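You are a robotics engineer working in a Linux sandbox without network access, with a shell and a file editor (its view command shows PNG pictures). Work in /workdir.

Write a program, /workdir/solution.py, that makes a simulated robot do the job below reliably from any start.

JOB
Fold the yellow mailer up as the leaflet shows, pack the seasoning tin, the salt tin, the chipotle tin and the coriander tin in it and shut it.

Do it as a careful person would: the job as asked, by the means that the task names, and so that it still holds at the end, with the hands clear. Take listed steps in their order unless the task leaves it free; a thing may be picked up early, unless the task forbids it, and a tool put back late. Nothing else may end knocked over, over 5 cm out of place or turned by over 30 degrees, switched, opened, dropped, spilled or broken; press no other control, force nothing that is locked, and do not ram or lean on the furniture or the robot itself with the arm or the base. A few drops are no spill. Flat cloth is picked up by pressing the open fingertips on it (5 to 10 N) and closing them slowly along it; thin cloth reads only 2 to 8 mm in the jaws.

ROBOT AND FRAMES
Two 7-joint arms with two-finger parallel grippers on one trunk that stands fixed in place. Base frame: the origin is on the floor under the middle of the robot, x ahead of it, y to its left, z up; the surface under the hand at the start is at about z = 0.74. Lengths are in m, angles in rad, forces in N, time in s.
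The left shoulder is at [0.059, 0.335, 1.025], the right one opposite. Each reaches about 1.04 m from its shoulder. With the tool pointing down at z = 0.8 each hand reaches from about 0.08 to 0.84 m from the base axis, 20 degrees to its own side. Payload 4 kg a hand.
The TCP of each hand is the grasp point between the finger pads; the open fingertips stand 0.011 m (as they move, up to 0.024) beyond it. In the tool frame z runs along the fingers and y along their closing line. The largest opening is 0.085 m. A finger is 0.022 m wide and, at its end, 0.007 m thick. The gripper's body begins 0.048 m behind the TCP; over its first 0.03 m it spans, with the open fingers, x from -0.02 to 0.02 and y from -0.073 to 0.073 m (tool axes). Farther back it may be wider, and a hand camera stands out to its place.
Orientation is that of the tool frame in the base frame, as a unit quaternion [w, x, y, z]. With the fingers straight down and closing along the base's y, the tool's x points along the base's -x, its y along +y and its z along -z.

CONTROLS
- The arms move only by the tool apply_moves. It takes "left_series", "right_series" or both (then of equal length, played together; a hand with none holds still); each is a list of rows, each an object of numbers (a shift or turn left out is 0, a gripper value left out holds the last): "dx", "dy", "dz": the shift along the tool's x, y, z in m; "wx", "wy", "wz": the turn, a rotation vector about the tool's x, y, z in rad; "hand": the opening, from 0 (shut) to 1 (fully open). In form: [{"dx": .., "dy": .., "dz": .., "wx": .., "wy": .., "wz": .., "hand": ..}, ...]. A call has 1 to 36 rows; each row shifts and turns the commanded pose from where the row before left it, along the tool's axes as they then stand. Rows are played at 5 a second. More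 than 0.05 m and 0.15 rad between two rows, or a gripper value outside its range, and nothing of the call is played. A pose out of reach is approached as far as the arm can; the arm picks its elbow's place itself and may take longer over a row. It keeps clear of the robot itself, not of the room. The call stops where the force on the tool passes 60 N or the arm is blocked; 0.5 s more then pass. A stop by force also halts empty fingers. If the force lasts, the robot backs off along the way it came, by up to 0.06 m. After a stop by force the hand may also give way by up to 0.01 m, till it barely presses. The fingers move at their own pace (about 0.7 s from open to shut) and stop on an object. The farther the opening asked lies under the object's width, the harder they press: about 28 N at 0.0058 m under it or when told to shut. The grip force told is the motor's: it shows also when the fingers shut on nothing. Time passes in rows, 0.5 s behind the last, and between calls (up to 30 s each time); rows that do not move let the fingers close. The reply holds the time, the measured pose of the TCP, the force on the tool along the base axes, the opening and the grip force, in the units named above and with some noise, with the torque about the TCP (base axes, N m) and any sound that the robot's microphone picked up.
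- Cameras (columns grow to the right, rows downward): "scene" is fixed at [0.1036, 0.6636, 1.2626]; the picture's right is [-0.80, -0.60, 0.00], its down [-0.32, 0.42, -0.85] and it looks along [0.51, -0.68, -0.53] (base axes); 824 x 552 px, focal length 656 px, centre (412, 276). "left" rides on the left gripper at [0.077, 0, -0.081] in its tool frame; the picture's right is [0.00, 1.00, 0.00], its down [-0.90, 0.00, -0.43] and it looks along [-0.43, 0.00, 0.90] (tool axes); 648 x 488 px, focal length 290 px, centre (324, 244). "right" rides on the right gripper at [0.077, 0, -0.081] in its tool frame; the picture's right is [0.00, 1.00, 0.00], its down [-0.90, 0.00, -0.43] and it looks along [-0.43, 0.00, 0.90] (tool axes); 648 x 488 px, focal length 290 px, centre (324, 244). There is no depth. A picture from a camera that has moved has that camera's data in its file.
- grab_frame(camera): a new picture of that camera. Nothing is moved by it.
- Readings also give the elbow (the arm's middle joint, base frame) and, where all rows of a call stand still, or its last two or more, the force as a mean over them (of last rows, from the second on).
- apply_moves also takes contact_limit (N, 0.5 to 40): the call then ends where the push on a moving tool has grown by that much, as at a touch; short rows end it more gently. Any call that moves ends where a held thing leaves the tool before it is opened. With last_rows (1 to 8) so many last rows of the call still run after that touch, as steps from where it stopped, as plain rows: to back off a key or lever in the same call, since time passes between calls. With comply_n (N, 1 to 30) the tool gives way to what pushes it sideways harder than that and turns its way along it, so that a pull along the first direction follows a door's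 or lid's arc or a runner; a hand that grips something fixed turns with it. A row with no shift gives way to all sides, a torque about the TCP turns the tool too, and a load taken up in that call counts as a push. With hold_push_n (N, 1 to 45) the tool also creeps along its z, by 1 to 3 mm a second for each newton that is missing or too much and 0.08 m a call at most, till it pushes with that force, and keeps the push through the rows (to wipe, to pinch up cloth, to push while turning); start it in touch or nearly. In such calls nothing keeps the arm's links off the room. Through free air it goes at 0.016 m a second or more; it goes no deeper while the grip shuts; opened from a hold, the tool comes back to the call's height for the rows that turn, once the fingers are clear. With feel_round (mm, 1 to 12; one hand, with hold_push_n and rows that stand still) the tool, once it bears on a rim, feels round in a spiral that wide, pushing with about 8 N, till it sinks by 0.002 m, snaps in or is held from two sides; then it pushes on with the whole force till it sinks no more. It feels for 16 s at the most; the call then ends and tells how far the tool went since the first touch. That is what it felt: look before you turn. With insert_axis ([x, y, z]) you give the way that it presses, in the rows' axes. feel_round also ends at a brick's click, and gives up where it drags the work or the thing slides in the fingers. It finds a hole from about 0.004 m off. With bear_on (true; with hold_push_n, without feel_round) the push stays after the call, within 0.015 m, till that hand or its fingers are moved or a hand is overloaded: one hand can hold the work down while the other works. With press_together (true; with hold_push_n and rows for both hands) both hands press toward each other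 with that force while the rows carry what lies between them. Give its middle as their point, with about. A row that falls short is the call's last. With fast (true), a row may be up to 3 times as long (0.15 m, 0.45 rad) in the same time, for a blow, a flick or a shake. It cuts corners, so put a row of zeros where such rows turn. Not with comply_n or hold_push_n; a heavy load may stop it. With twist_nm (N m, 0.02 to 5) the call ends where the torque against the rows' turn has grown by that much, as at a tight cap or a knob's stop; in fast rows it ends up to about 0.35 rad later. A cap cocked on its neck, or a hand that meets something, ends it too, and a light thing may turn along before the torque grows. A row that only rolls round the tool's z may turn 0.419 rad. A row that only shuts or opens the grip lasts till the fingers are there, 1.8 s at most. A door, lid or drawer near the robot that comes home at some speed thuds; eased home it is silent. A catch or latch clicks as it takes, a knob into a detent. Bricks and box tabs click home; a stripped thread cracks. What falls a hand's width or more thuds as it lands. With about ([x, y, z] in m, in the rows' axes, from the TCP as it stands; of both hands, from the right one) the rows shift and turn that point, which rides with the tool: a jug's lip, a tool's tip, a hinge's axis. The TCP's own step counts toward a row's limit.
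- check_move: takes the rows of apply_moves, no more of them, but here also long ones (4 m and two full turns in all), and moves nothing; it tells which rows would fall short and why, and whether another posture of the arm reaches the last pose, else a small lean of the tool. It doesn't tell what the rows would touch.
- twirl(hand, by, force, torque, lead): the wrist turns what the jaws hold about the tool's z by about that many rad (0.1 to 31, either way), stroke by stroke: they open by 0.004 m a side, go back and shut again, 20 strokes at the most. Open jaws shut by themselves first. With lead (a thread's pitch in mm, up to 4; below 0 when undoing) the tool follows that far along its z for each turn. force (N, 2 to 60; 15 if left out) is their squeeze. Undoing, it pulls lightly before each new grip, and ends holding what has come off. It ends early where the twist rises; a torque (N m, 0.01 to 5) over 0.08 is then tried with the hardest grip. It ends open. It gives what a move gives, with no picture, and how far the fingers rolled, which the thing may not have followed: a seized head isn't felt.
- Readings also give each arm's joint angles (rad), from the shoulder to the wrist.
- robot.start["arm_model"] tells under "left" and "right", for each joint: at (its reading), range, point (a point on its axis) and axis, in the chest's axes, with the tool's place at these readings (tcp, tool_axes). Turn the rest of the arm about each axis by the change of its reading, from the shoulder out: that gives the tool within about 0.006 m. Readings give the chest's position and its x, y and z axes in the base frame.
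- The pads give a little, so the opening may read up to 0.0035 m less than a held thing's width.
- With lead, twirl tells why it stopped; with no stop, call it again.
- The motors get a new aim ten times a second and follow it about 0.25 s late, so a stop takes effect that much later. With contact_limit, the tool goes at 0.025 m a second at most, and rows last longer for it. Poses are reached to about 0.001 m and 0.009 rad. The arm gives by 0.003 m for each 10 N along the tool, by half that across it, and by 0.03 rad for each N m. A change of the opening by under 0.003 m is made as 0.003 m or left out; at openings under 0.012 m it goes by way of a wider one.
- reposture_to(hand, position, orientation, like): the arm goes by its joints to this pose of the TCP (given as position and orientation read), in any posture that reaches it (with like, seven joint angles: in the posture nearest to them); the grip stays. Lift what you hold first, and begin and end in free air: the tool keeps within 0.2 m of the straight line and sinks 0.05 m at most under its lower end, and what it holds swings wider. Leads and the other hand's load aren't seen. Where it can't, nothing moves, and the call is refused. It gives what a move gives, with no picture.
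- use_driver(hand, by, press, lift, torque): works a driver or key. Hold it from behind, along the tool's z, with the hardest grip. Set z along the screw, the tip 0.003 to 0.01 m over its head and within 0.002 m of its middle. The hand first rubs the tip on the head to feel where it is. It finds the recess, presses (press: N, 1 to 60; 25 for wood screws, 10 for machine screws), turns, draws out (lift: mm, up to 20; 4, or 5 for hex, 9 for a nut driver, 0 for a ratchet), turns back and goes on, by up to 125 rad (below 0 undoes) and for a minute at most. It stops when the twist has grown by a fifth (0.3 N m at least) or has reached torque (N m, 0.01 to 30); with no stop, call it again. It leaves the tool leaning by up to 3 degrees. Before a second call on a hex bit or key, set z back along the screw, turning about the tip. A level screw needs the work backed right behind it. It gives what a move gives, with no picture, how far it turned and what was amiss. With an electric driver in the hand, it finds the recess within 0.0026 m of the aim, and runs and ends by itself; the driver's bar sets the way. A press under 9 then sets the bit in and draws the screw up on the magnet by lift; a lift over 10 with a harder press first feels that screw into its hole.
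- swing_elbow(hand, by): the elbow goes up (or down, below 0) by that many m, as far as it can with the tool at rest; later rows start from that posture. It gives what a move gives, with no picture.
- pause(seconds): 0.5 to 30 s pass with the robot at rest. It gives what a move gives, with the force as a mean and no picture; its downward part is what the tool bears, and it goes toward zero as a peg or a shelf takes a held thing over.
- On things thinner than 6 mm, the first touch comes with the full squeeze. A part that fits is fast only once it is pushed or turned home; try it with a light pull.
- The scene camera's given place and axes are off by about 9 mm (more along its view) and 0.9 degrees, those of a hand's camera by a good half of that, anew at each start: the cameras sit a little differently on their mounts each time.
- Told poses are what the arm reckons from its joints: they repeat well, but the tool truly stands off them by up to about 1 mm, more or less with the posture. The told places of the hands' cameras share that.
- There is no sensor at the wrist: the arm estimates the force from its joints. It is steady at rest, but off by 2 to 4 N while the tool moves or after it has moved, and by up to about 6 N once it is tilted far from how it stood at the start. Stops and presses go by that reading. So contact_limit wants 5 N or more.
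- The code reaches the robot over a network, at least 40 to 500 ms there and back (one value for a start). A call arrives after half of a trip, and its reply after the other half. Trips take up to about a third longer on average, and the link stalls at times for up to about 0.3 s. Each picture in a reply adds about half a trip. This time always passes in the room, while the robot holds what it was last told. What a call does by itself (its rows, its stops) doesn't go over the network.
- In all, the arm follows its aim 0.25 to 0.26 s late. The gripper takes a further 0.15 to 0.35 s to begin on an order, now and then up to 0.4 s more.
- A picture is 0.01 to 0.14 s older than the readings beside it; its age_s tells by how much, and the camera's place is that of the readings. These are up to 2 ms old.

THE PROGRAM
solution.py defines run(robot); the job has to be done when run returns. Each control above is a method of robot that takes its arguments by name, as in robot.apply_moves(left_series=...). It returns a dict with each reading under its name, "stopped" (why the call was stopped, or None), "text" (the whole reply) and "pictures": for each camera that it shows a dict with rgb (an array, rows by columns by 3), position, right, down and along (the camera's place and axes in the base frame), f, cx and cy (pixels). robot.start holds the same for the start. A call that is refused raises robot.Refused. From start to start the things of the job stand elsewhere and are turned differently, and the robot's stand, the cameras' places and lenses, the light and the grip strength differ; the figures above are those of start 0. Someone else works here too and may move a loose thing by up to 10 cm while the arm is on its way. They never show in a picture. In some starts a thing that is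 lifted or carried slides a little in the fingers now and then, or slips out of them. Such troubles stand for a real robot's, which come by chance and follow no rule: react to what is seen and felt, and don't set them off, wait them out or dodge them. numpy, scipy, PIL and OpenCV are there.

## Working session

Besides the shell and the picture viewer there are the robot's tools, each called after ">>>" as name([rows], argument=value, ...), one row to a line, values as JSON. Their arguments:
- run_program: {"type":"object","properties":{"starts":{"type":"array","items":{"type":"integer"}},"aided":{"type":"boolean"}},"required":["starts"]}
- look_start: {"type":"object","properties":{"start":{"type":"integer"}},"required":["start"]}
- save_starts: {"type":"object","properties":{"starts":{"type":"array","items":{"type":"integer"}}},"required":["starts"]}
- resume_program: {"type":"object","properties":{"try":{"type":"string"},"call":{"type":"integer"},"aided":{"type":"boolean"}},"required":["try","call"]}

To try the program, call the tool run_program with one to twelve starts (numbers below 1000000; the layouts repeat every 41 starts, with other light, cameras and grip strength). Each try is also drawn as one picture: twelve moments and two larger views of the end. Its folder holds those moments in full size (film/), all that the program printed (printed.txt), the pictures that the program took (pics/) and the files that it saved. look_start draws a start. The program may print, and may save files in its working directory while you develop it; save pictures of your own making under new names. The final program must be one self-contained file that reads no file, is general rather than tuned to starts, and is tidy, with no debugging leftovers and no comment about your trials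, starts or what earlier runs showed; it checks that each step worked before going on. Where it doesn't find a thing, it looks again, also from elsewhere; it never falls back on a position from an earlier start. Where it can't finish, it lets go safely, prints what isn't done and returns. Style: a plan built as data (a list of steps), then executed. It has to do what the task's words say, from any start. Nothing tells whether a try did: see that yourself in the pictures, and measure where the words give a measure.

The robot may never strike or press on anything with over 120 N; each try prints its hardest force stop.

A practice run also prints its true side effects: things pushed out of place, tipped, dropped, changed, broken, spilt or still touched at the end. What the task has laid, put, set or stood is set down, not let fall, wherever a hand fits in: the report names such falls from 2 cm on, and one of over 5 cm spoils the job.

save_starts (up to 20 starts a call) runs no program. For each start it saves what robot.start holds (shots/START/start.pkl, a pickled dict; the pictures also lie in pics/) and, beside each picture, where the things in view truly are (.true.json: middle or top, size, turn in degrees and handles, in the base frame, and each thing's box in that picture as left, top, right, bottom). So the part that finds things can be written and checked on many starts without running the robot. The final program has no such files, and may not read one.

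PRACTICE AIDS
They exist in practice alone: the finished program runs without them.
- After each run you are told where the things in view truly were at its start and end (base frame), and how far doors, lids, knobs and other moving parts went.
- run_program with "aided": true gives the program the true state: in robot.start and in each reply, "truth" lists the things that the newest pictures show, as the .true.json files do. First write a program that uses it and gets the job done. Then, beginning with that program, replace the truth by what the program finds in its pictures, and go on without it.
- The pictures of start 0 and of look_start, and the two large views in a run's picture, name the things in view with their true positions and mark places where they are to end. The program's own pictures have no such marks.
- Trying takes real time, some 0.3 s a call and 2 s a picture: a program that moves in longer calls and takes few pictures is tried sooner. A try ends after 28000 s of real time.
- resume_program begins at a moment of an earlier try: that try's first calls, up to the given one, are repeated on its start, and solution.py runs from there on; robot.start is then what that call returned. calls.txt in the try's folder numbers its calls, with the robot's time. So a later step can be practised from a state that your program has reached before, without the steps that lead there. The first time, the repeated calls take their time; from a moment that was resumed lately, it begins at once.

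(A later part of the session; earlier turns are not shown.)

```bash
cd /workdir && cat src/c_eyes.py src/d_job.py
```

```text
# ---------------------------------------------------------------- pictures

def disc(radius):
    return cv2.getStructuringElement(cv2.MORPH_ELLIPSE, (2 * radius + 1, 2 * radius + 1))


def wood_colour(pictures):
    """The table's colour in one camera: the commonest one that is warm but not yellow."""
    pixels = np.vstack([picture["rgb"][::4, ::4].reshape(-1, 3) for picture in pictures]) + 1.0
    shares = pixels / pixels[:, :1]
    warm = (shares[:, 2] > 0.42) & (shares[:, 2] < 0.82) & (pixels[:, 0] > 70)
    return np.median(shares[warm], axis=0) * np.median(pixels[warm, 0])


class Shot:
    """A hand camera's picture, sorted by colour relative to the table's."""

    def __init__(self, picture, side, wood, mount_error):
        self.side = side
        self.told_place = to_world(picture["position"])
        self.told_axes = BASE_TO_WORLD @ np.column_stack([picture[axis] for axis in ("right", "down", "along")])
        self.focal, self.centre = picture["f"], vec(picture["cx"], picture["cy"]) - 0.5
        self.mount(mount_error)
        rgb = cv2.GaussianBlur(picture["rgb"].astype(np.float32), (0, 0), 0.7) / wood.astype(np.float32)
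        red, green, blue = np.moveaxis(rgb + 0.02, 2, 0)
        warm, cool = np.log(red / green), np.log(blue / green)
        plain = (abs(warm) < 0.12) & (cool > -0.33) & (cool < 0.12) & (green > 0.4)
        exposure = np.median(green[plain]) if plain.mean() > 0.03 else 1.0
        light = green / exposure
        self.yellow = ((green - blue) / exposure).astype(np.float32)
        self.wood = plain & (light > 0.45)
        self.board = (cool < -0.7) & (warm > -0.15) & (warm < 0.45) & (light > 0.2)
        dark = (rgb.max(axis=2) < 0.33 * exposure) & ~self.board
        self.hidden = cv2.dilate(cv2.morphologyEx(dark.astype(np.uint8), cv2.MORPH_OPEN, disc(5)), disc(3))
        self.label = (cool > 0.08) & (abs(warm) < 0.3) & (light > 0.85)
        self.lids = {"seasoning": (warm > 0.8) & (red > 0.25 * exposure),
                     "salt": (warm < -0.4) & (cool < -0.3) & (light > 0.2),
                     "coriander": (warm < -0.4) & (cool > 0.35) & (light > 0.15),
                     "chipotle": (warm > 0.12) & (warm < 0.7) & (light > 0.12) & (light < 0.72)}

    def mount(self, error):
        self.place = self.told_place + self.told_axes @ error[:3]
        self.axes = self.told_axes @ rotation(np.radians(error[3:]))

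    def project(self, points):
        local = (points - self.place) @ self.axes
        return self.centre + self.focal * local[..., :2] / np.maximum(local[..., 2:], 1e-3)

    def rays(self, pixels):
        return np.column_stack([(pixels - self.centre) / self.focal, np.ones(len(pixels))]) @ self.axes.T

    @staticmethod
    def read(image, pixels, outside=0):
        """The image's values at a two-dimensional array of pixel places."""
        pixels = np.clip(pixels, -100, 5000).astype(np.float32)
        return cv2.remap(image.astype(np.float32), pixels, None, cv2.INTER_LINEAR, borderValue=outside)


def grid(xs, ys, height):
    x, y = np.meshgrid(xs, ys)
    return np.dstack([x, y, np.full(x.shape, float(height))])


def overlay(shots, points, *layers):
    """Each layer of the pictures at a grid of points, averaged over the pictures in which a point shows."""
    sums, count = [0] * len(layers), 0
    for shot in shots:
        pixels = shot.project(points)
        shown = 1 - shot.read(shot.hidden, pixels, outside=1)
        count = count + shown
        sums = [total + shown * shot.read(layer(shot), pixels) for total, layer in zip(sums, layers)]
    return [total / np.maximum(count, 1) for total in sums]


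# ---------------------------------------------------------------- finding the mailer

Rim = namedtuple("Rim", "panel point outward cut")
PANEL_NAMES = list(PANELS)


def panel_edges(name):
    """Each edge of a panel: its ends, its outward normal, and whether it is cut rather than creased."""
    outline = PANELS[name].outline
    creases = [(vec(*p.hinge), vec(*p.outward)) for key, p in PANELS.items() if p.parent and name in (key, p.parent)]
    for start, end in zip(outline, np.roll(outline, -1, axis=0)):
        normal = vec(end[1] - start[1], start[0] - end[0]) / np.linalg.norm(end - start)
        creased = any(abs((start - at) @ out) + abs((end - at) @ out) < 1 for at, out in creases)
        along_ears = name in ("front", "back") and normal[1] == 0
        yield start, end, normal, not (creased or along_ears)


def make_rim(spacing=5):
    samples = []
    for index, name in enumerate(PANELS):
        for start, end, normal, cut in panel_edges(name):
            count = max(1, int(np.linalg.norm(end - start) / spacing))
            samples += [(index, start + (end - start) * (i + 0.5) / count, normal, cut) for i in range(count)]
    return Rim(*map(np.array, zip(*samples)))


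def make_slabs():
    """Each panel as planes (normal, offset) that bound it, and which of these are cut edges."""
    slabs = []
    for name in PANELS:
        planes = [(0, 0, 1, BOARD, False), (0, 0, -1, 0, False)]
        planes += [(*normal, 0, normal @ start, cut) for start, _, normal, cut in panel_edges(name)]
        planes = np.array(planes, float)
        slabs.append((planes[:, :3], planes[:, 3], planes[:, 4] > 0))
    return slabs


RIM, SLABS = make_rim(), make_slabs()


def world_frames(place, angles):
    turn = rot_z(place[2])
    frames = fold(angles)
    axes = np.array([turn @ frames[name][0] for name in PANELS])
    return axes, place_points(place, np.array([frames[name][1] for name in PANELS]))


def cast(frames, origin, rays):
    """For each ray the panel whose yellow it meets first, or -1 for a cut edge or nothing."""
    nearest, met = np.full(len(rays), np.inf), np.full(len(rays), -1)
    for index, (axes, shift, (normals, offsets, cut)) in enumerate(zip(*frames, SLABS)):
        rate = rays @ (axes @ normals.T) + 1e-12
        reach = (offsets - normals @ (axes.T @ (origin - shift))) / rate
        entries = np.where(rate < 0, reach, -np.inf)
        entry = entries.max(axis=1)
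        hit = (entry < np.where(rate > 0, reach, np.inf).min(axis=1)) & (entry > 0) & (entry < nearest)
        nearest[hit] = entry[hit]
        met[hit] = np.where(cut[entries[hit].argmax(axis=1)], -1, index)
    return met


def carry(frames, panel, points):
    return np.einsum("nij,nj->ni", frames[0][panel], points) + frames[1][panel]


Match = namedtuple("Match", "panel point normal pixel found")


def match_rim(shot, frames, window, chosen=slice(None), overlaps=False):
    """Where the yellow should end in a picture, and the nearest places within a window where it does.
    With overlaps, a change of shade also counts where one panel stands in front of another."""
    panel, point, outward, _ = (column[chosen] for column in RIM)
    facing = np.einsum("ni,ni->n", frames[0][:, :, 2], shot.place - frames[1]) > BOARD / 2
    point = np.column_stack([point, BOARD * facing[panel]])
    flat = np.zeros((len(panel), 1))
    pixel, beyond, along = (shot.project(carry(frames, panel, point + step)) for step in (
        0, np.hstack([outward, flat]), np.hstack([-outward[:, 1:], outward[:, :1], flat])))
    normal = (along - pixel)[:, ::-1] * (1, -1)
    normal *= np.sign(np.einsum("ni,ni->n", normal, beyond - pixel))[:, None]
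    normal /= np.linalg.norm(normal, axis=1, keepdims=True) + 1e-9
    keep = shot.read(shot.hidden, pixel[None], outside=1)[0] < 0.5
    keep &= ((pixel > 8) & (pixel < 2 * shot.centre - 8)).all(axis=1)
    keep &= (carry(frames, panel, point) - shot.place) @ shot.axes[:, 2] > 110
    keep[keep] = cast(frames, shot.place, shot.rays((pixel - 2.5 * normal)[keep])) == panel[keep]
    overlap = np.zeros(len(keep), bool)
    if overlaps:
        behind = cast(frames, shot.place, shot.rays((pixel + 4 * normal)[keep]))
        overlap[keep] = (behind >= 0) & (behind != panel[keep]) & RIM.cut[chosen][keep]
    keep[keep] = overlap[keep] | (cast(frames, shot.place, shot.rays((pixel + 1.2 * normal)[keep])) < 0)
    panel, point, normal, pixel, overlap = (column[keep] for column in (panel, point, normal, pixel, overlap))
    if not len(panel):
        return Match(panel, point, normal, pixel, np.zeros(0, bool))
    offsets = np.arange(-window - 2, window + 2.01, 0.5)
    profile = shot.read(shot.yellow, pixel[:, None] + offsets[:, None] * normal[:, None])
    drop = profile[:, :-4] - profile[:, 4:]
    drop[overlap] = 2 * abs(drop[overlap])
    offsets = offsets[2:-2]
    peaks = (drop[:, 1:-1] >= drop[:, :-2]) & (drop[:, 1:-1] >= drop[:, 2:])
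    peaks &= (drop[:, 1:-1] > 0.22 * profile[:, 1:-5]) & (drop[:, 1:-1] > 0.05) & (profile[:, 1:-5] > 0.14)
    best = 1 + (peaks * np.sqrt(abs(drop[:, 1:-1])) * np.exp(-(offsets[1:-1] / window) ** 2)).argmax(axis=1)
    before, peak, after = (drop[np.arange(len(best)), best + i] for i in (-1, 0, 1))
    offset = offsets[best] + np.clip(0.25 * (after - before) / (2 * peak - before - after + 1e-9), -0.5, 0.5)
    return Match(panel, point, normal, pixel + offset[:, None] * normal, peaks.any(axis=1))


def search_place(shots, angles, xs, ys, yaws):
    """The place on a grid at which the mailer covers the most yellow and the least bare table."""
    middles = np.array([panel.outline.mean(axis=0) for panel in PANELS.values()])
    panel = RIM.panel[::7]
    inset = 0.85 * RIM.point[::7] + 0.15 * middles[panel]
    points = carry(world_frames((0, 0, 0), angles), panel, np.column_stack([inset, np.full(len(panel), BOARD)]))
    places = grid(xs, ys, 0).reshape(-1, 1, 3)
    weights = [shot.board.astype(np.float32) - shot.wood for shot in shots]
    scores = np.array([sum(shot.read(weight, shot.project(places + points @ rot_z(yaw).T)).sum(axis=1)
                           for shot, weight in zip(shots, weights)) for yaw in yaws])
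    turn, spot_index = np.unravel_index(scores.argmax(), scores.shape)
    return vec(*places[spot_index, 0, :2], yaws[turn])


def span(middle, reach, step):
    return middle + np.arange(-reach, reach + step / 2, step)


def find_place(shots, angles, around, reach, turn):
    for distance, step, angle, angle_step in ((reach, 20, turn, 10), (25, 5, 10, 2.5)):
        around = search_place(shots, angles, span(around[0], distance, step), span(around[1], distance, step),
                              span(around[2], angle, angle_step))
    return around


def fit_mailer(shots, place, angles, free=(), windows=(10, 5, 2.5), chosen=slice(None), errors=None):
    """Refines the place and the free creases on the yellow's edges; also the cameras' mounts, if given."""
    def unpack(x):
        if errors is not None:
            for side, error in zip(SIDES, x[-12:].reshape(2, 6)):
                errors[side] = error
            for shot in shots:
                shot.mount(errors[shot.side])
        return x[:3], {**angles, **dict(zip(free, x[3:]))}

    def misfit(x, matches):
        frames = world_frames(*unpack(x))
        gaps = [np.einsum("ni,ni->n", shot.project(carry(frames, m.panel, m.point)) - m.pixel, m.normal)[m.found]
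                for shot, m in zip(shots, matches)]
        return np.concatenate(gaps + [(x - first) / leeway])

    first = vec(*place, *(angles.get(name, 0) for name in free))
    leeway = vec(30, 30, 10, *[12] * len(free))
    if errors is not None:
        first = np.concatenate([first, errors[RIGHT], errors[LEFT]])
        leeway = np.concatenate([leeway, 2 * [10, 10, 10, 2, 2, 2]])
    x = first
    for window in windows:
        frames = world_frames(*unpack(x))
        matches = [match_rim(shot, frames, window, chosen) for shot in shots]
        x = least_squares(misfit, x, args=(matches,), loss="cauchy", f_scale=window / 4, max_nfev=12, xtol=1e-5).x
    return unpack(x)


def agreement(shots, place, angles, chosen=slice(None), window=2.0, overlaps=False):
    """How many of the expected edge points are found in the pictures, and how many are expected."""
    frames = world_frames(place, angles)
    found = np.concatenate([match_rim(shot, frames, window, chosen, overlaps).found for shot in shots])
    return int(found.sum()), len(found)


def carried_by(name):
    names = [name]
    for other, panel in PANELS.items():
        if panel.parent in names:
            names.append(other)
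    return np.isin(RIM.panel, [PANEL_NAMES.index(other) for other in names])


def scan_crease(shots, place, angles, name, low, high):
    """The angle of a crease at which its panels' edges are best borne out."""
    def merit(angle):
        found, expected = agreement(shots, place, {**angles, name: angle}, chosen, 3.0, True)
        return found - 0.3 * expected - 0.04 * abs(angle - angles.get(name, 0))
    chosen = carried_by(name)
    return max(np.arange(low, high + 1, 2.5 if name in ("back", "lid") else 5), key=merit)


# ---------------------------------------------------------------- finding the tins and the free table

Tin = namedtuple("Tin", "place score")


def tin_pattern(name, yaw, cell):
    """What a tin's top looks like: coloured ends round a white label, and neither outside."""
    width, length = TINS[name]
    steps = span(0, cell * round(48 / cell), cell)
    across, along = np.moveaxis(abs(grid(steps, steps, 0) @ rot_z(yaw))[..., :2], 2, 0)
    inside = lambda w, l: np.clip(np.minimum(w / 2 - across, l / 2 - along) / cell + 0.5, 0, 1)
    top, label = inside(width, length), inside(width - 4, 0.65 * length)
    ends, ring = top - label, inside(width + 12, length + 12) - top
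    ends, label, ring = (area / area.sum() for area in (ends, label, ring))
    return np.float32(ends - 0.5 * ring - 0.7 * label), np.float32(label - 0.5 * ring - 0.7 * ends)


def search_tin(shots, name, xs, ys, yaws, height):
    colour, white = overlay(shots, grid(xs, ys, height), lambda shot: shot.lids[name], lambda shot: shot.label)
    best = Tin(None, -1)
    for yaw in yaws:
        responses = [cv2.filter2D(np.float32(layer), -1, pattern, borderType=cv2.BORDER_CONSTANT)
                     for layer, pattern in zip((colour, white), tin_pattern(name, yaw, xs[1] - xs[0]))]
        scores = np.sqrt(np.maximum(responses[0], 0) * np.maximum(responses[1], 0))
        row, column = np.unravel_index(scores.argmax(), scores.shape)
        if scores[row, column] > best.score:
            best = Tin(vec(xs[column], ys[row], yaw), scores[row, column])
    return best


def find_tin(shots, name, around, reach, height=TIN_HEIGHT):
    """The place of a tin whose top is at this height, or None."""
    x, y, yaw = search_tin(shots, name, span(around[0], reach[0] + 45, 3), span(around[1], reach[1] + 45, 3),
                           span(0, 90, 12), height).place
    tin = search_tin(shots, name, span(x, 55, 1), span(y, 55, 1), span(yaw, 10, 1.25), height)
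    return tin.place if tin.score > 0.45 else None


class TableMap:
    """The free table top as a raster, with its front edge and the foot of whatever stands at the back."""
    CELL = 5
    XS, YS = span(0, 700, CELL), span(550, 500, CELL)

    def __init__(self, shots, covered):
        wood, = overlay(shots, grid(self.XS, self.YS, 0), lambda shot: shot.wood)
        covered = cv2.dilate(covered, disc(3))
        bare = (covered == 0) & (abs(self.XS) < 500)
        rows = (wood ** 2 * bare).sum(axis=1) / bare.sum(axis=1)
        self.edge = self.YS[1 + (rows[3:90] - rows[:87]).argmax()]
        free = np.uint8((wood > 0.45) | (covered > 0)) * np.uint8(self.YS[:, None] > self.edge)
        free = cv2.morphologyEx(cv2.morphologyEx(free, cv2.MORPH_CLOSE, disc(2)), cv2.MORPH_OPEN, disc(4))
        _, labels, stats, _ = cv2.connectedComponentsWithStats(free)
        self.free = np.uint8(labels == 1 + stats[1:, cv2.CC_STAT_AREA].argmax())
        blocked = (self.free == 0) & (self.YS[:, None] > self.edge + 300)
        self.back = self.YS[blocked[:, abs(self.XS) < 150].any(axis=1)].min(initial=self.YS[-1])
        self.to_blocked = self.distances(np.uint8(blocked))
        self.to_rim = self.distances(1 - self.free)

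    @classmethod
    def distances(cls, mask):
        return cls.CELL * cv2.distanceTransform(1 - mask, cv2.DIST_L2, 5)

    @classmethod
    def cells(cls, points):
        cells = np.round((np.asarray(points)[..., :2] - (cls.XS[0], cls.YS[0])) / cls.CELL).astype(np.int32)
        return np.clip(cells, 0, (len(cls.XS) - 1, len(cls.YS) - 1)).astype(np.int32)

    @classmethod
    def value(cls, raster, points):
        cells = cls.cells(points)
        return raster[cells[..., 1], cells[..., 0]]

    @classmethod
    def cover(cls, polygons):
        mask = np.zeros((len(cls.YS), len(cls.XS)), np.uint8)
        for polygon in polygons:
            cv2.fillConvexPoly(mask, cls.cells(polygon), 1)
        return mask


def lay(place, outline):
    return place_points(place, np.column_stack([outline, np.zeros(len(outline))]))[:, :2]


def blank_outlines(place):
    return [lay(place, panel.outline) for panel in PANELS.values()]


def tin_outline(name, place, margin=0):
    x, y = vec(*TINS[name]) / 2 + margin
    return lay(place, rectangle(-x, x, -y, y))


# ---------------------------------------------------------------- what is known, and moves in the mailer's frame

def rest_pose(side):
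    return pose(side, 200, -20, 190, 78, 0, 18)


def touch(angles, name, x, y, axes, off=0):
    """The pose in which the shut fingertips touch a panel's outer face at the blank's point (x, y)."""
    normal = -fold(angles)[name][0][:, 2]
    across, along = abs(axes.T @ normal)[:2]
    stand_off = BOARD / 2 + 9 * across + 4.5 * along + 2 * np.hypot(across, along) + off
    return Pose(spot(angles, name, x, y) + normal * stand_off, axes, 0)


class Job:
    def __init__(self, robot):
        self.arms = Arms(robot)
        self.wood = {}
        self.mount_errors = {side: np.zeros(6) for side in SIDES}
        self.table = None
        self.place = None
        self.angles = {}
        self.rolled = set()
        self.latched = set()
        self.tins = {}
        self.packed = set()

    def angle(self, name):
        return self.angles.get(name, 0)

    def picture(self, side):
        return self.arms.call("grab_frame", camera=NAME[side])["pictures"][NAME[side]]

    def shots(self, sides=SIDES):
        for side in SIDES:
            if self.arms.aim[side].tip[2] > 35:
                self.arms.adopt(side)
        return [Shot(self.picture(side), side, self.wood[side], self.mount_errors[side]) for side in sides]

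    def look(self, scans=(), sides=SIDES):
        """Measures the mailer anew; scans = {crease: (low, high)} are searched over their whole range.
        Returns how far the mailer had moved."""
        shots, scans = self.shots(sides), dict(scans)
        known = ~np.any([carried_by(name) for name in scans] + [RIM.panel < 0], axis=0)

        def share(place):
            found, expected = agreement(shots, place, self.angles, known, 3.0)
            return found / (expected + 10)

        place = fit_mailer(shots, self.place, self.angles, chosen=known)[0]
        if share(place) < 0.55:
            elsewhere = find_place(shots, self.angles, self.place, 120, 40)
            place = max(place, fit_mailer(shots, elsewhere, self.angles, chosen=known)[0], key=share)
        if share(place) < 0.3:
            raise Trouble("the mailer is not seen as it should be")
        angles = dict(self.angles)
        for name, (low, high) in scans.items():
            angles[name] = scan_crease(shots, place, angles, name, low, high)
        before = self.place
        free = [name for name in angles if name in scans or name in ("front", "back")]
        self.place, self.angles = fit_mailer(shots, place, angles, free, (5, 3, 2))
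        return np.linalg.norm(self.place[:2] - before[:2]) + 2 * abs(wrap(self.place[2] - before[2]))

    def in_mailer(self, p):
        turn = rot_z(-self.place[2])
        return Pose(turn @ (p.tip - vec(*self.place[:2], 0)), turn @ p.axes, p.gap)

    def in_world(self, p):
        return Pose(place_points(self.place, p.tip), rot_z(self.place[2]) @ p.axes, p.gap)

    def aim(self, side):
        return self.in_mailer(self.arms.aim[side])

    def together(self, paths, step=40, **options):
        return self.arms.move({side: [self.in_world(p) for p in poses] for side, poses in paths.items()}, step, **options)

    def go(self, side, poses, step=40, **options):
        return self.together({side: poses}, step, **options)

    def lift(self, side, height, step=40):
        self.go(side, [shifted(self.aim(side), z=height)], step)

    def draw_back(self, side, distance):
        self.go(side, [drawn_back(self.aim(side), distance)])

    def set_gap(self, side, gap):
        self.go(side, [self.aim(side)._replace(gap=gap)] * 3)

    def rest(self, *sides):
        self.together({side: [rest_pose(side)] for side in sides or SIDES})

    def hold(self, side, p, depth, approach=()):
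        """Presses the fingertips on flat board at the pose's x and y, where a last look shows it to be."""
        height = BOARD + 11 * abs(p.axes[2, 0]) + (p.gap / 2 + 6.5) * abs(p.axes[2, 1])
        p = p._replace(tip=vec(*p.tip[:2], height))
        self.go(side, [*approach] or [shifted(p, z=95)])
        if self.look(sides=[-side]) > 25:
            raise Trouble("the mailer has been moved")
        self.go(side, [shifted(p, z=6)], 20)
        self.go(side, [shifted(p, z=-depth)], 8)
        if abs(self.in_mailer(self.arms.measured(side)).tip[2] - height) > 8:
            raise Trouble("the holding fingers did not land on the board")

    def get_clear(self):
        """Lets go and takes both hands up and aside."""
        for side in SIDES:
            width = self.arms.measured(side).gap
            if width > self.arms.aim[side].gap + 2:
                self.arms.move({side: [self.arms.aim[side]._replace(gap=min(width + 14, FULL_GAP))] * 3})
        for side in SIDES:
            p = self.arms.aim[side]
            if p.tip[2] < 200:
                p = drawn_back(p, 70)
                self.arms.move({side: [p, shifted(p, z=max(0, 200 - p.tip[2]))]}, 15)
        for side in sorted(SIDES, key=lambda side: -side * self.arms.aim[side].tip[0]):
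            goal = self.in_world(rest_pose(side))
            self.arms.move({side: [self.arms.aim[side]._replace(tip=goal.tip + vec(0, 0, 60))]})
            self.arms.reposture(side, shifted(goal, z=60))
        self.rest()
```

```bash
cd /workdir && cat src/e_prepare.py src/g_plan.py
```

```text
# ---------------------------------------------------------------- looking round

SURVEY_VIEWS = [(220, 330, 320, 80), (340, 520, 320, 60), (260, 450, 300, 0), (220, 500, 280, -70), (200, 440, 200, 78, 0, 18)]
SPARE_VIEWS = [(330, 430, 280, -150), (420, 360, 320, 20), (200, 580, 320, 60)]


def search_table(job, shots, names):
    """Looks for these tins all over the table and notes the ones that are found."""
    for name in names:
        place = find_tin(shots, name, (0, 500), (600, 380))
        if place is not None:
            job.tins[name] = place


def survey(job):
    """Finds the blank, the tins and the free table, and calibrates the cameras on the blank's outline."""
    arms = job.arms
    arms.move({side: [Pose(vec(*arms.aim[side].tip[:2], 340), arms.aim[side].axes, 0)] for side in SIDES})
    for side in sorted(SIDES, key=lambda side: -side * arms.aim[side].tip[0]):
        arms.reposture(side, pose(side, 220, 400, 330, 80))
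    pictures = {side: [] for side in SIDES}
    for views in (SURVEY_VIEWS, SPARE_VIEWS):
        for view in views:
            arms.move({side: [pose(side, *view)] for side in SIDES})
            for side in SIDES:
                pictures[side].append(job.picture(side))
        job.wood = {side: wood_colour(pictures[side]) for side in SIDES}
        shots = [Shot(picture, side, job.wood[side], job.mount_errors[side]) for side in SIDES for picture in pictures[side]]
        place = find_place(shots[::2] + shots[5:6], {}, (0, 470, 0), 320, 180)
        place = fit_mailer(shots, place, {}, windows=(14, 8, 4, 2.5, 2.5), errors=job.mount_errors)[0]
        search_table(job, shots, TINS)
        found, expected = agreement(shots, place, {})
        if found > 0.7 * expected and len(job.tins) == len(TINS):
            job.place = place
            covered = blank_outlines(place) + [tin_outline(name, at, 10) for name, at in job.tins.items()]
            job.table = TableMap(shots, TableMap.cover(covered))
            return
    raise Trouble("the blank or a tin is not in sight")


# ---------------------------------------------------------------- handling the tins

Grasp = namedtuple("Grasp", "side pose width room")
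WORK_Y = 455
HUB = vec(0, 40, 0)
BLANK_RADIUS = 232
PACKING_LEAN = 5


def work_place(job, depth_needed):
    """Where the mailer is worked on, when it takes up so much of the table behind its floor's middle."""
    return vec(0, min(max(WORK_Y, job.table.edge + 135), job.table.back - depth_needed), 0)


def ready_pose(job, side):
    return pose(side, 270, work_place(job, 150)[1], 190, 60)


def within_reach(side, p):
    return 275 < np.linalg.norm(tcp(p) - 310 * p.axes[:, 2] - vec(side * 335, 59, 285)) < 700


def gap_to_tin(points, name, place):
    local = abs((points - vec(*place[:2], 0)) @ rot_z(place[2]))[:, :2] - vec(*TINS[name]) / 2
    return (np.linalg.norm(np.maximum(local, 0), axis=1) + np.minimum(local.max(axis=1), 0)).min()


def grasps(job, name, for_packing=False):
    """Ways to take a tin, the best first. Only some of them leave it fit to go into the mailer."""
    place = job.tins[name]
    side = RIGHT if place[0] > 0 else LEFT
    options = []
    for quarter in (0, 2) if for_packing else range(4):
        width = TINS[name][quarter % 2]
        opening = min(width + 16, FULL_GAP - 2)
        for lean in (PACKING_LEAN,) if for_packing else (0, -12, 12, -22, 22):
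            turn = rot_z(place[2] + 90 * quarter)
            p = Pose(vec(*place[:2], 4 + 0.1 * abs(lean)) + turn @ vec(0, -lean / 6, 0),
                     turn @ rot_x(lean) @ tool(RIGHT, 90), opening)
            yaw = np.degrees(attitude(side, p.axes)[2])
            if not (-150 < (yaw if side == RIGHT else 180 - yaw) < 60 and within_reach(side, p)):
                continue
            fingers = p.tip + vec(*[(x, s * (opening / 2 + y), 0) for x in (-11, 0, 11) for y in (0, 10) for s in SIDES]) @ p.axes.T
            body = p.tip + vec((100, 0, -120), (-55, 0, -120), (0, 75, -90), (0, -75, -90), (0, 0, -300)) @ p.axes.T
            room = min(8, (TableMap.value(job.table.to_blocked, body) + 0.2 * body[:, 2]).min() / 4 - 4,
                       *(gap_to_tin(fingers, other, at) for other, at in job.tins.items() if other != name))
            options.append((room - 0.1 * abs(lean) - 2 * (quarter % 2), Grasp(side, p, width, room)))
    return [grasp for _, grasp in sorted(options, key=lambda option: -option[0]) if grasp.room > 2 or not for_packing]


def relocate_tin(job, name):
    """Looks for a lost tin from the places of the survey."""
    job.tins.pop(name, None)
    shots = []
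    for view in SURVEY_VIEWS[::-1] + SPARE_VIEWS:
        job.arms.move({side: [pose(side, *view)] for side in SIDES})
        shots += job.shots()
        search_table(job, shots[-4:], [name])
        if name in job.tins:
            return job.rest()
    raise Trouble(f"the {name} tin is not in sight")


def holding(job, grasp):
    return job.arms.measured(grasp.side).gap > grasp.width - 5.5


def pick_up(job, name, for_packing):
    """Takes a tin off the table, looking at it on the way down. Returns the grasp, or None if it has moved."""
    arms, options = job.arms, grasps(job, name, for_packing)
    if not options:
        raise Trouble(f"the {name} tin is out of reach")
    side = options[0].side
    ready = ready_pose(job, side)
    way = lambda g: [g.pose._replace(tip=ready.tip), shifted(g.pose, z=110), g.pose]
    grasp = next((option for option in options if arms.reaches(side, way(option))), options[0])
    arms.move({side: way(grasp)[:2]})
    for height, reach in ((40, 120), (0, 40)):
        before, seen = job.tins[name], find_tin(job.shots([side]), name, job.tins[name], (reach, reach))
        if seen is None:
            del job.tins[name]
        else:
            job.tins[name] = seen
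        if seen is None or np.linalg.norm(seen[:2] - before[:2]) > 12 or abs(wrap(seen[2] - before[2], 180)) > 12:
            arms.move({side: [shifted(grasp.pose, z=130), ready]})
            return None
        turn = rot_z(wrap(seen[2] - before[2], 180))
        tip = turn @ (grasp.pose.tip - vec(*before[:2], 0)) + vec(*seen[:2], 0)
        grasp = grasp._replace(pose=Pose(tip, turn @ grasp.pose.axes, grasp.pose.gap))
        arms.move({side: [shifted(grasp.pose, z=height)]}, 12 if height == 0 else 30)
    if arms.measured(side).tip[2] > grasp.pose.tip[2] + 5:
        raise Trouble(f"a finger has landed on the {name} tin")
    grasp = grasp._replace(pose=grasp.pose._replace(gap=grasp.width - 8))
    arms.move({side: [grasp.pose]})
    arms.move({side: [shifted(grasp.pose, z=30)]}, 15)
    if not holding(job, grasp):
        raise Trouble(f"the {name} tin is not in the hand")
    return grasp


def take(job, name, for_packing):
    """Picks a tin up wherever it now lies. Returns None if it must first be put somewhere handier."""
    for _ in range(4):
        if name not in job.tins:
            relocate_tin(job, name)
        if for_packing and not grasps(job, name, True):
            return None
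        grasp = pick_up(job, name, for_packing)
        if grasp:
            return grasp
    raise Trouble(f"the {name} tin does not stay in its place")


def set_down(job, grasp, p):
    """Lowers the held tin until it stands, lets go and lifts the hand."""
    arms, side = job.arms, grasp.side
    arms.move({side: [shifted(p, z=14)]}, 25)
    held = holding(job, grasp)
    if held:
        arms.move({side: [shifted(p, z=-2)]}, 3, contact_limit=6)
    opened = arms.aim[side]._replace(gap=grasp.width + 6)
    arms.move({side: [opened] * 3})
    arms.move({side: [shifted(opened, z=25), shifted(opened, z=95)]}, 20)
    return held


def turning_hub(job):
    """Where the middle of the flat blank lies while it is turned."""
    return vec(0, min(work_place(job, 280)[1] + HUB[1], job.table.back - BLANK_RADIUS - 15), 0)


def distance_to_work(job):
    """For each cell of the table, how far it is from where the mailer and the hands have yet to go."""
    outlines = [rectangle(-255, 255, 0, 1100)]
    if not job.angles:
        shift = turning_hub(job) - place_points(job.place, HUB)
        for share in np.linspace(0, 1, 12):
            outlines += blank_outlines(job.place + share * shift)
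    return TableMap.distances(TableMap.cover(outlines))


def tins_in_the_way(job):
    distances = distance_to_work(job)
    return [name for name in TINS if name not in job.packed and (
        name not in job.tins or TableMap.value(distances, tin_outline(name, job.tins[name])).min() < 12)]


def free_spot(job, name, side):
    table = job.table
    cells = grid(table.XS, table.YS, 0)[..., :2]
    cost = np.linalg.norm(cells - (side * 330, work_place(job, 150)[1]), axis=2)
    margins = [distance_to_work(job) - 62, table.to_rim - 60, table.to_blocked - 110, cells[..., 1] - 380]
    margins += [np.linalg.norm(cells - at[:2], axis=2) - 100 for other, at in job.tins.items() if other != name]
    cost += 20 * sum(np.maximum(-margin, 0) for margin in margins) + 1e4 * (side * cells[..., 0] < 0)
    return cells.reshape(-1, 2)[cost.argmin()]


def put_aside(job, name):
    grasp = take(job, name, False)
    side, goal = grasp.side, free_spot(job, name, grasp.side)
    p = shifted(grasp.pose, *(goal - job.tins[name][:2]))
    job.arms.move({side: [shifted(p, z=30)]}, 25)
    set_down(job, grasp, p)
    del job.tins[name]
    seen = find_tin(job.shots([side]), name, goal, (60, 60))
    job.arms.move({side: [ready_pose(job, side)]})
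    if seen is None:
        raise Trouble(f"the {name} tin was lost on the way")
    job.tins[name] = seen


def clear_work_place(job):
    """Moves the tins that are in the way aside, those with the most room for the fingers first."""
    def room(name):
        return max([grasp.room for grasp in grasps(job, name)], default=-99) if name in job.tins else 99
    for _ in range(2 * len(TINS)):
        names = tins_in_the_way(job)
        if names:
            put_aside(job, max(names, key=room))


# ---------------------------------------------------------------- sliding the blank

def slide(job, hub, goal, turn, spread):
    """Drags the mailer under two fingers, so that its point hub gets to goal while it turns."""
    def finger(side, share, height):
        middle = start + share * (goal - start)
        return Pose(middle + rot_z(turn * (share - 0.5)) @ vec(side * spread, 0, height), tool(side, 80, 0, 18), 0)

    start = place_points(job.place, hub)
    job.arms.move({side: [finger(side, 0, 110)] for side in SIDES})
    if job.look() > 25:
        return
    job.arms.move({side: [finger(side, 0, 12)] for side in SIDES}, 30)
    job.arms.move({side: [finger(side, 0, -5)] for side in SIDES}, 8)
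    job.arms.move({side: [finger(side, share, -5) for share in np.linspace(0, 1, 7)[1:]] for side in SIDES}, 12)
    job.arms.move({side: [finger(side, 1, 12), shifted(finger(side, 1, 170), x=side * 60)] for side in SIDES}, 25)
    job.place = vec(*(goal - rot_z(job.place[2] + turn) @ hub)[:2], wrap(job.place[2] + turn))
    job.look()


def lies_at(job, goal, leeway=1):
    off = abs(job.place - goal)
    return off[0] < 15 * leeway and off[1] < 8 * leeway and abs(wrap(job.place[2])) < 3 * leeway


def square_up(job):
    """Brings the flat blank in front of the robot, with the lid away from it."""
    goal = work_place(job, 280)
    job.arms.move({side: [ready_pose(job, side)] for side in SIDES})
    job.look()
    for _ in range(12):
        turn = wrap(-job.place[2])
        if lies_at(job, goal) or tins_in_the_way(job):
            break
        if abs(turn) < 10:
            slide(job, HUB, goal + HUB, turn, 90)
        elif np.linalg.norm(turning_hub(job) - place_points(job.place, HUB)) > 40:
            slide(job, HUB, turning_hub(job), 0, 90)
        else:
            slide(job, HUB, turning_hub(job), np.clip(turn, -65, 65), 90)


def bring_back(job):
    """Slides the half-made mailer by its flat side walls to where the hands have the most room."""
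    goal = work_place(job, 150)
    for _ in range(3):
        if not lies_at(job, goal, 2):
            slide(job, np.zeros(3), goal, wrap(-job.place[2]), 135)
    job.rest()


# ---------------------------------------------------------------- the plan

Step = namedtuple("Step", "name action creases done essential", defaults=[True])
TRIES = 4


def at_least(limit, *creases):
    return lambda job: all(job.angle(name) >= limit for name in creases)


def prepare(job):
    clear_work_place(job)
    square_up(job)


def make_plan():
    """Each step: what it does, the creases to measure afterwards with their ranges, and when it is done."""
    walls = {"front": (50, 110), "back": (50, 110)}
    plan = [Step("find the blank and the tins", survey, {}, lambda job: job.table is not None),
            Step("lay the blank square, clear of the tins", prepare, {},
                 lambda job: lies_at(job, work_place(job, 280), 1.5) and not tins_in_the_way(job)),
            Step("raise the back wall", raise_back_wall, {"back": (0, 100)}, at_least(38, "back")),
            Step("set the back wall upright", set_back_wall,
                 {"back": (30, 120), **dict.fromkeys(both("back ear"), (-60, 10))}, at_least(76, "back")),
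            Step("slide the mailer to the middle", bring_back, {}, lambda job: lies_at(job, work_place(job, 150), 3)),
            Step("set the front wall upright", set_front_wall,
                 {"front": (0, 120), **dict.fromkeys(both("front ear"), (-60, 10))}, at_least(76, "front"))]
    for side in SIDES:
        ears = [part("front ear", side), part("back ear", side)]
        plan.append(Step(f"fold the {NAME[side]} ears in", partial(fold_ears, side=side),
                         {**walls, **dict.fromkeys(ears, (-60, 120))}, at_least(62, *ears)))
    plan.append(Step("right the front and back walls", partial(right_walls, side=RIGHT), walls, at_least(85, *walls)))
    for side in SIDES:
        plan.append(Step(f"roll the {NAME[side]} side wall", partial(roll_side, side=side),
                         {part("outer", side): (0, 95)}, lambda job, side=side: side in job.rolled))
    for side in SIDES:
        plan.append(Step(f"press the {NAME[side]} tab home", partial(press_tab_home, side=side), walls,
                         lambda job, side=side: side in job.latched, essential=False))
    for name in SLOTS:
        plan.append(Step(f"pack the {name} tin", partial(pack, name=name), {}, lambda job, name=name: name in job.packed))
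    plan.append(Step("bend the tuck flap", bend_flap, {"flap": (0, 120)}, at_least(40, "flap")))
    for side in SIDES:
        wing = part("wing", side)
        plan.append(Step(f"bend the {wing} in", partial(bend_wing, side=side), {wing: (0, 130)}, at_least(86, wing)))
    plan.append(Step("shut the lid", shut_lid, {"lid": (0, 95)}, lambda job: job.angle("back") + job.angle("lid") > 174))
    return plan


def attempt(name, action, *arguments):
    try:
        action(*arguments)
    except Trouble as trouble:
        print(f"{name}: {trouble}")
        return False
    return True


def carry_out(job, step):
    for _ in range(TRIES):
        if step.done(job):
            break
        if not attempt(step.name, step.action, job):
            if not any(attempt("get clear", job.get_clear) for _ in range(3)):
                return False
        if job.place is not None:
            attempt("look at the mailer", job.look, step.creases)
    return step.done(job)


def run(robot):
    job, plan = Job(robot), make_plan()
    undone = []
    for index, step in enumerate(plan):
        if not carry_out(job, step):
            undone += plan[index:] if step.essential else [step]
            if step.essential:
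                break
    print("Not done: " + "; ".join(step.name for step in undone) if undone else "The mailer is folded, packed and shut.")
```

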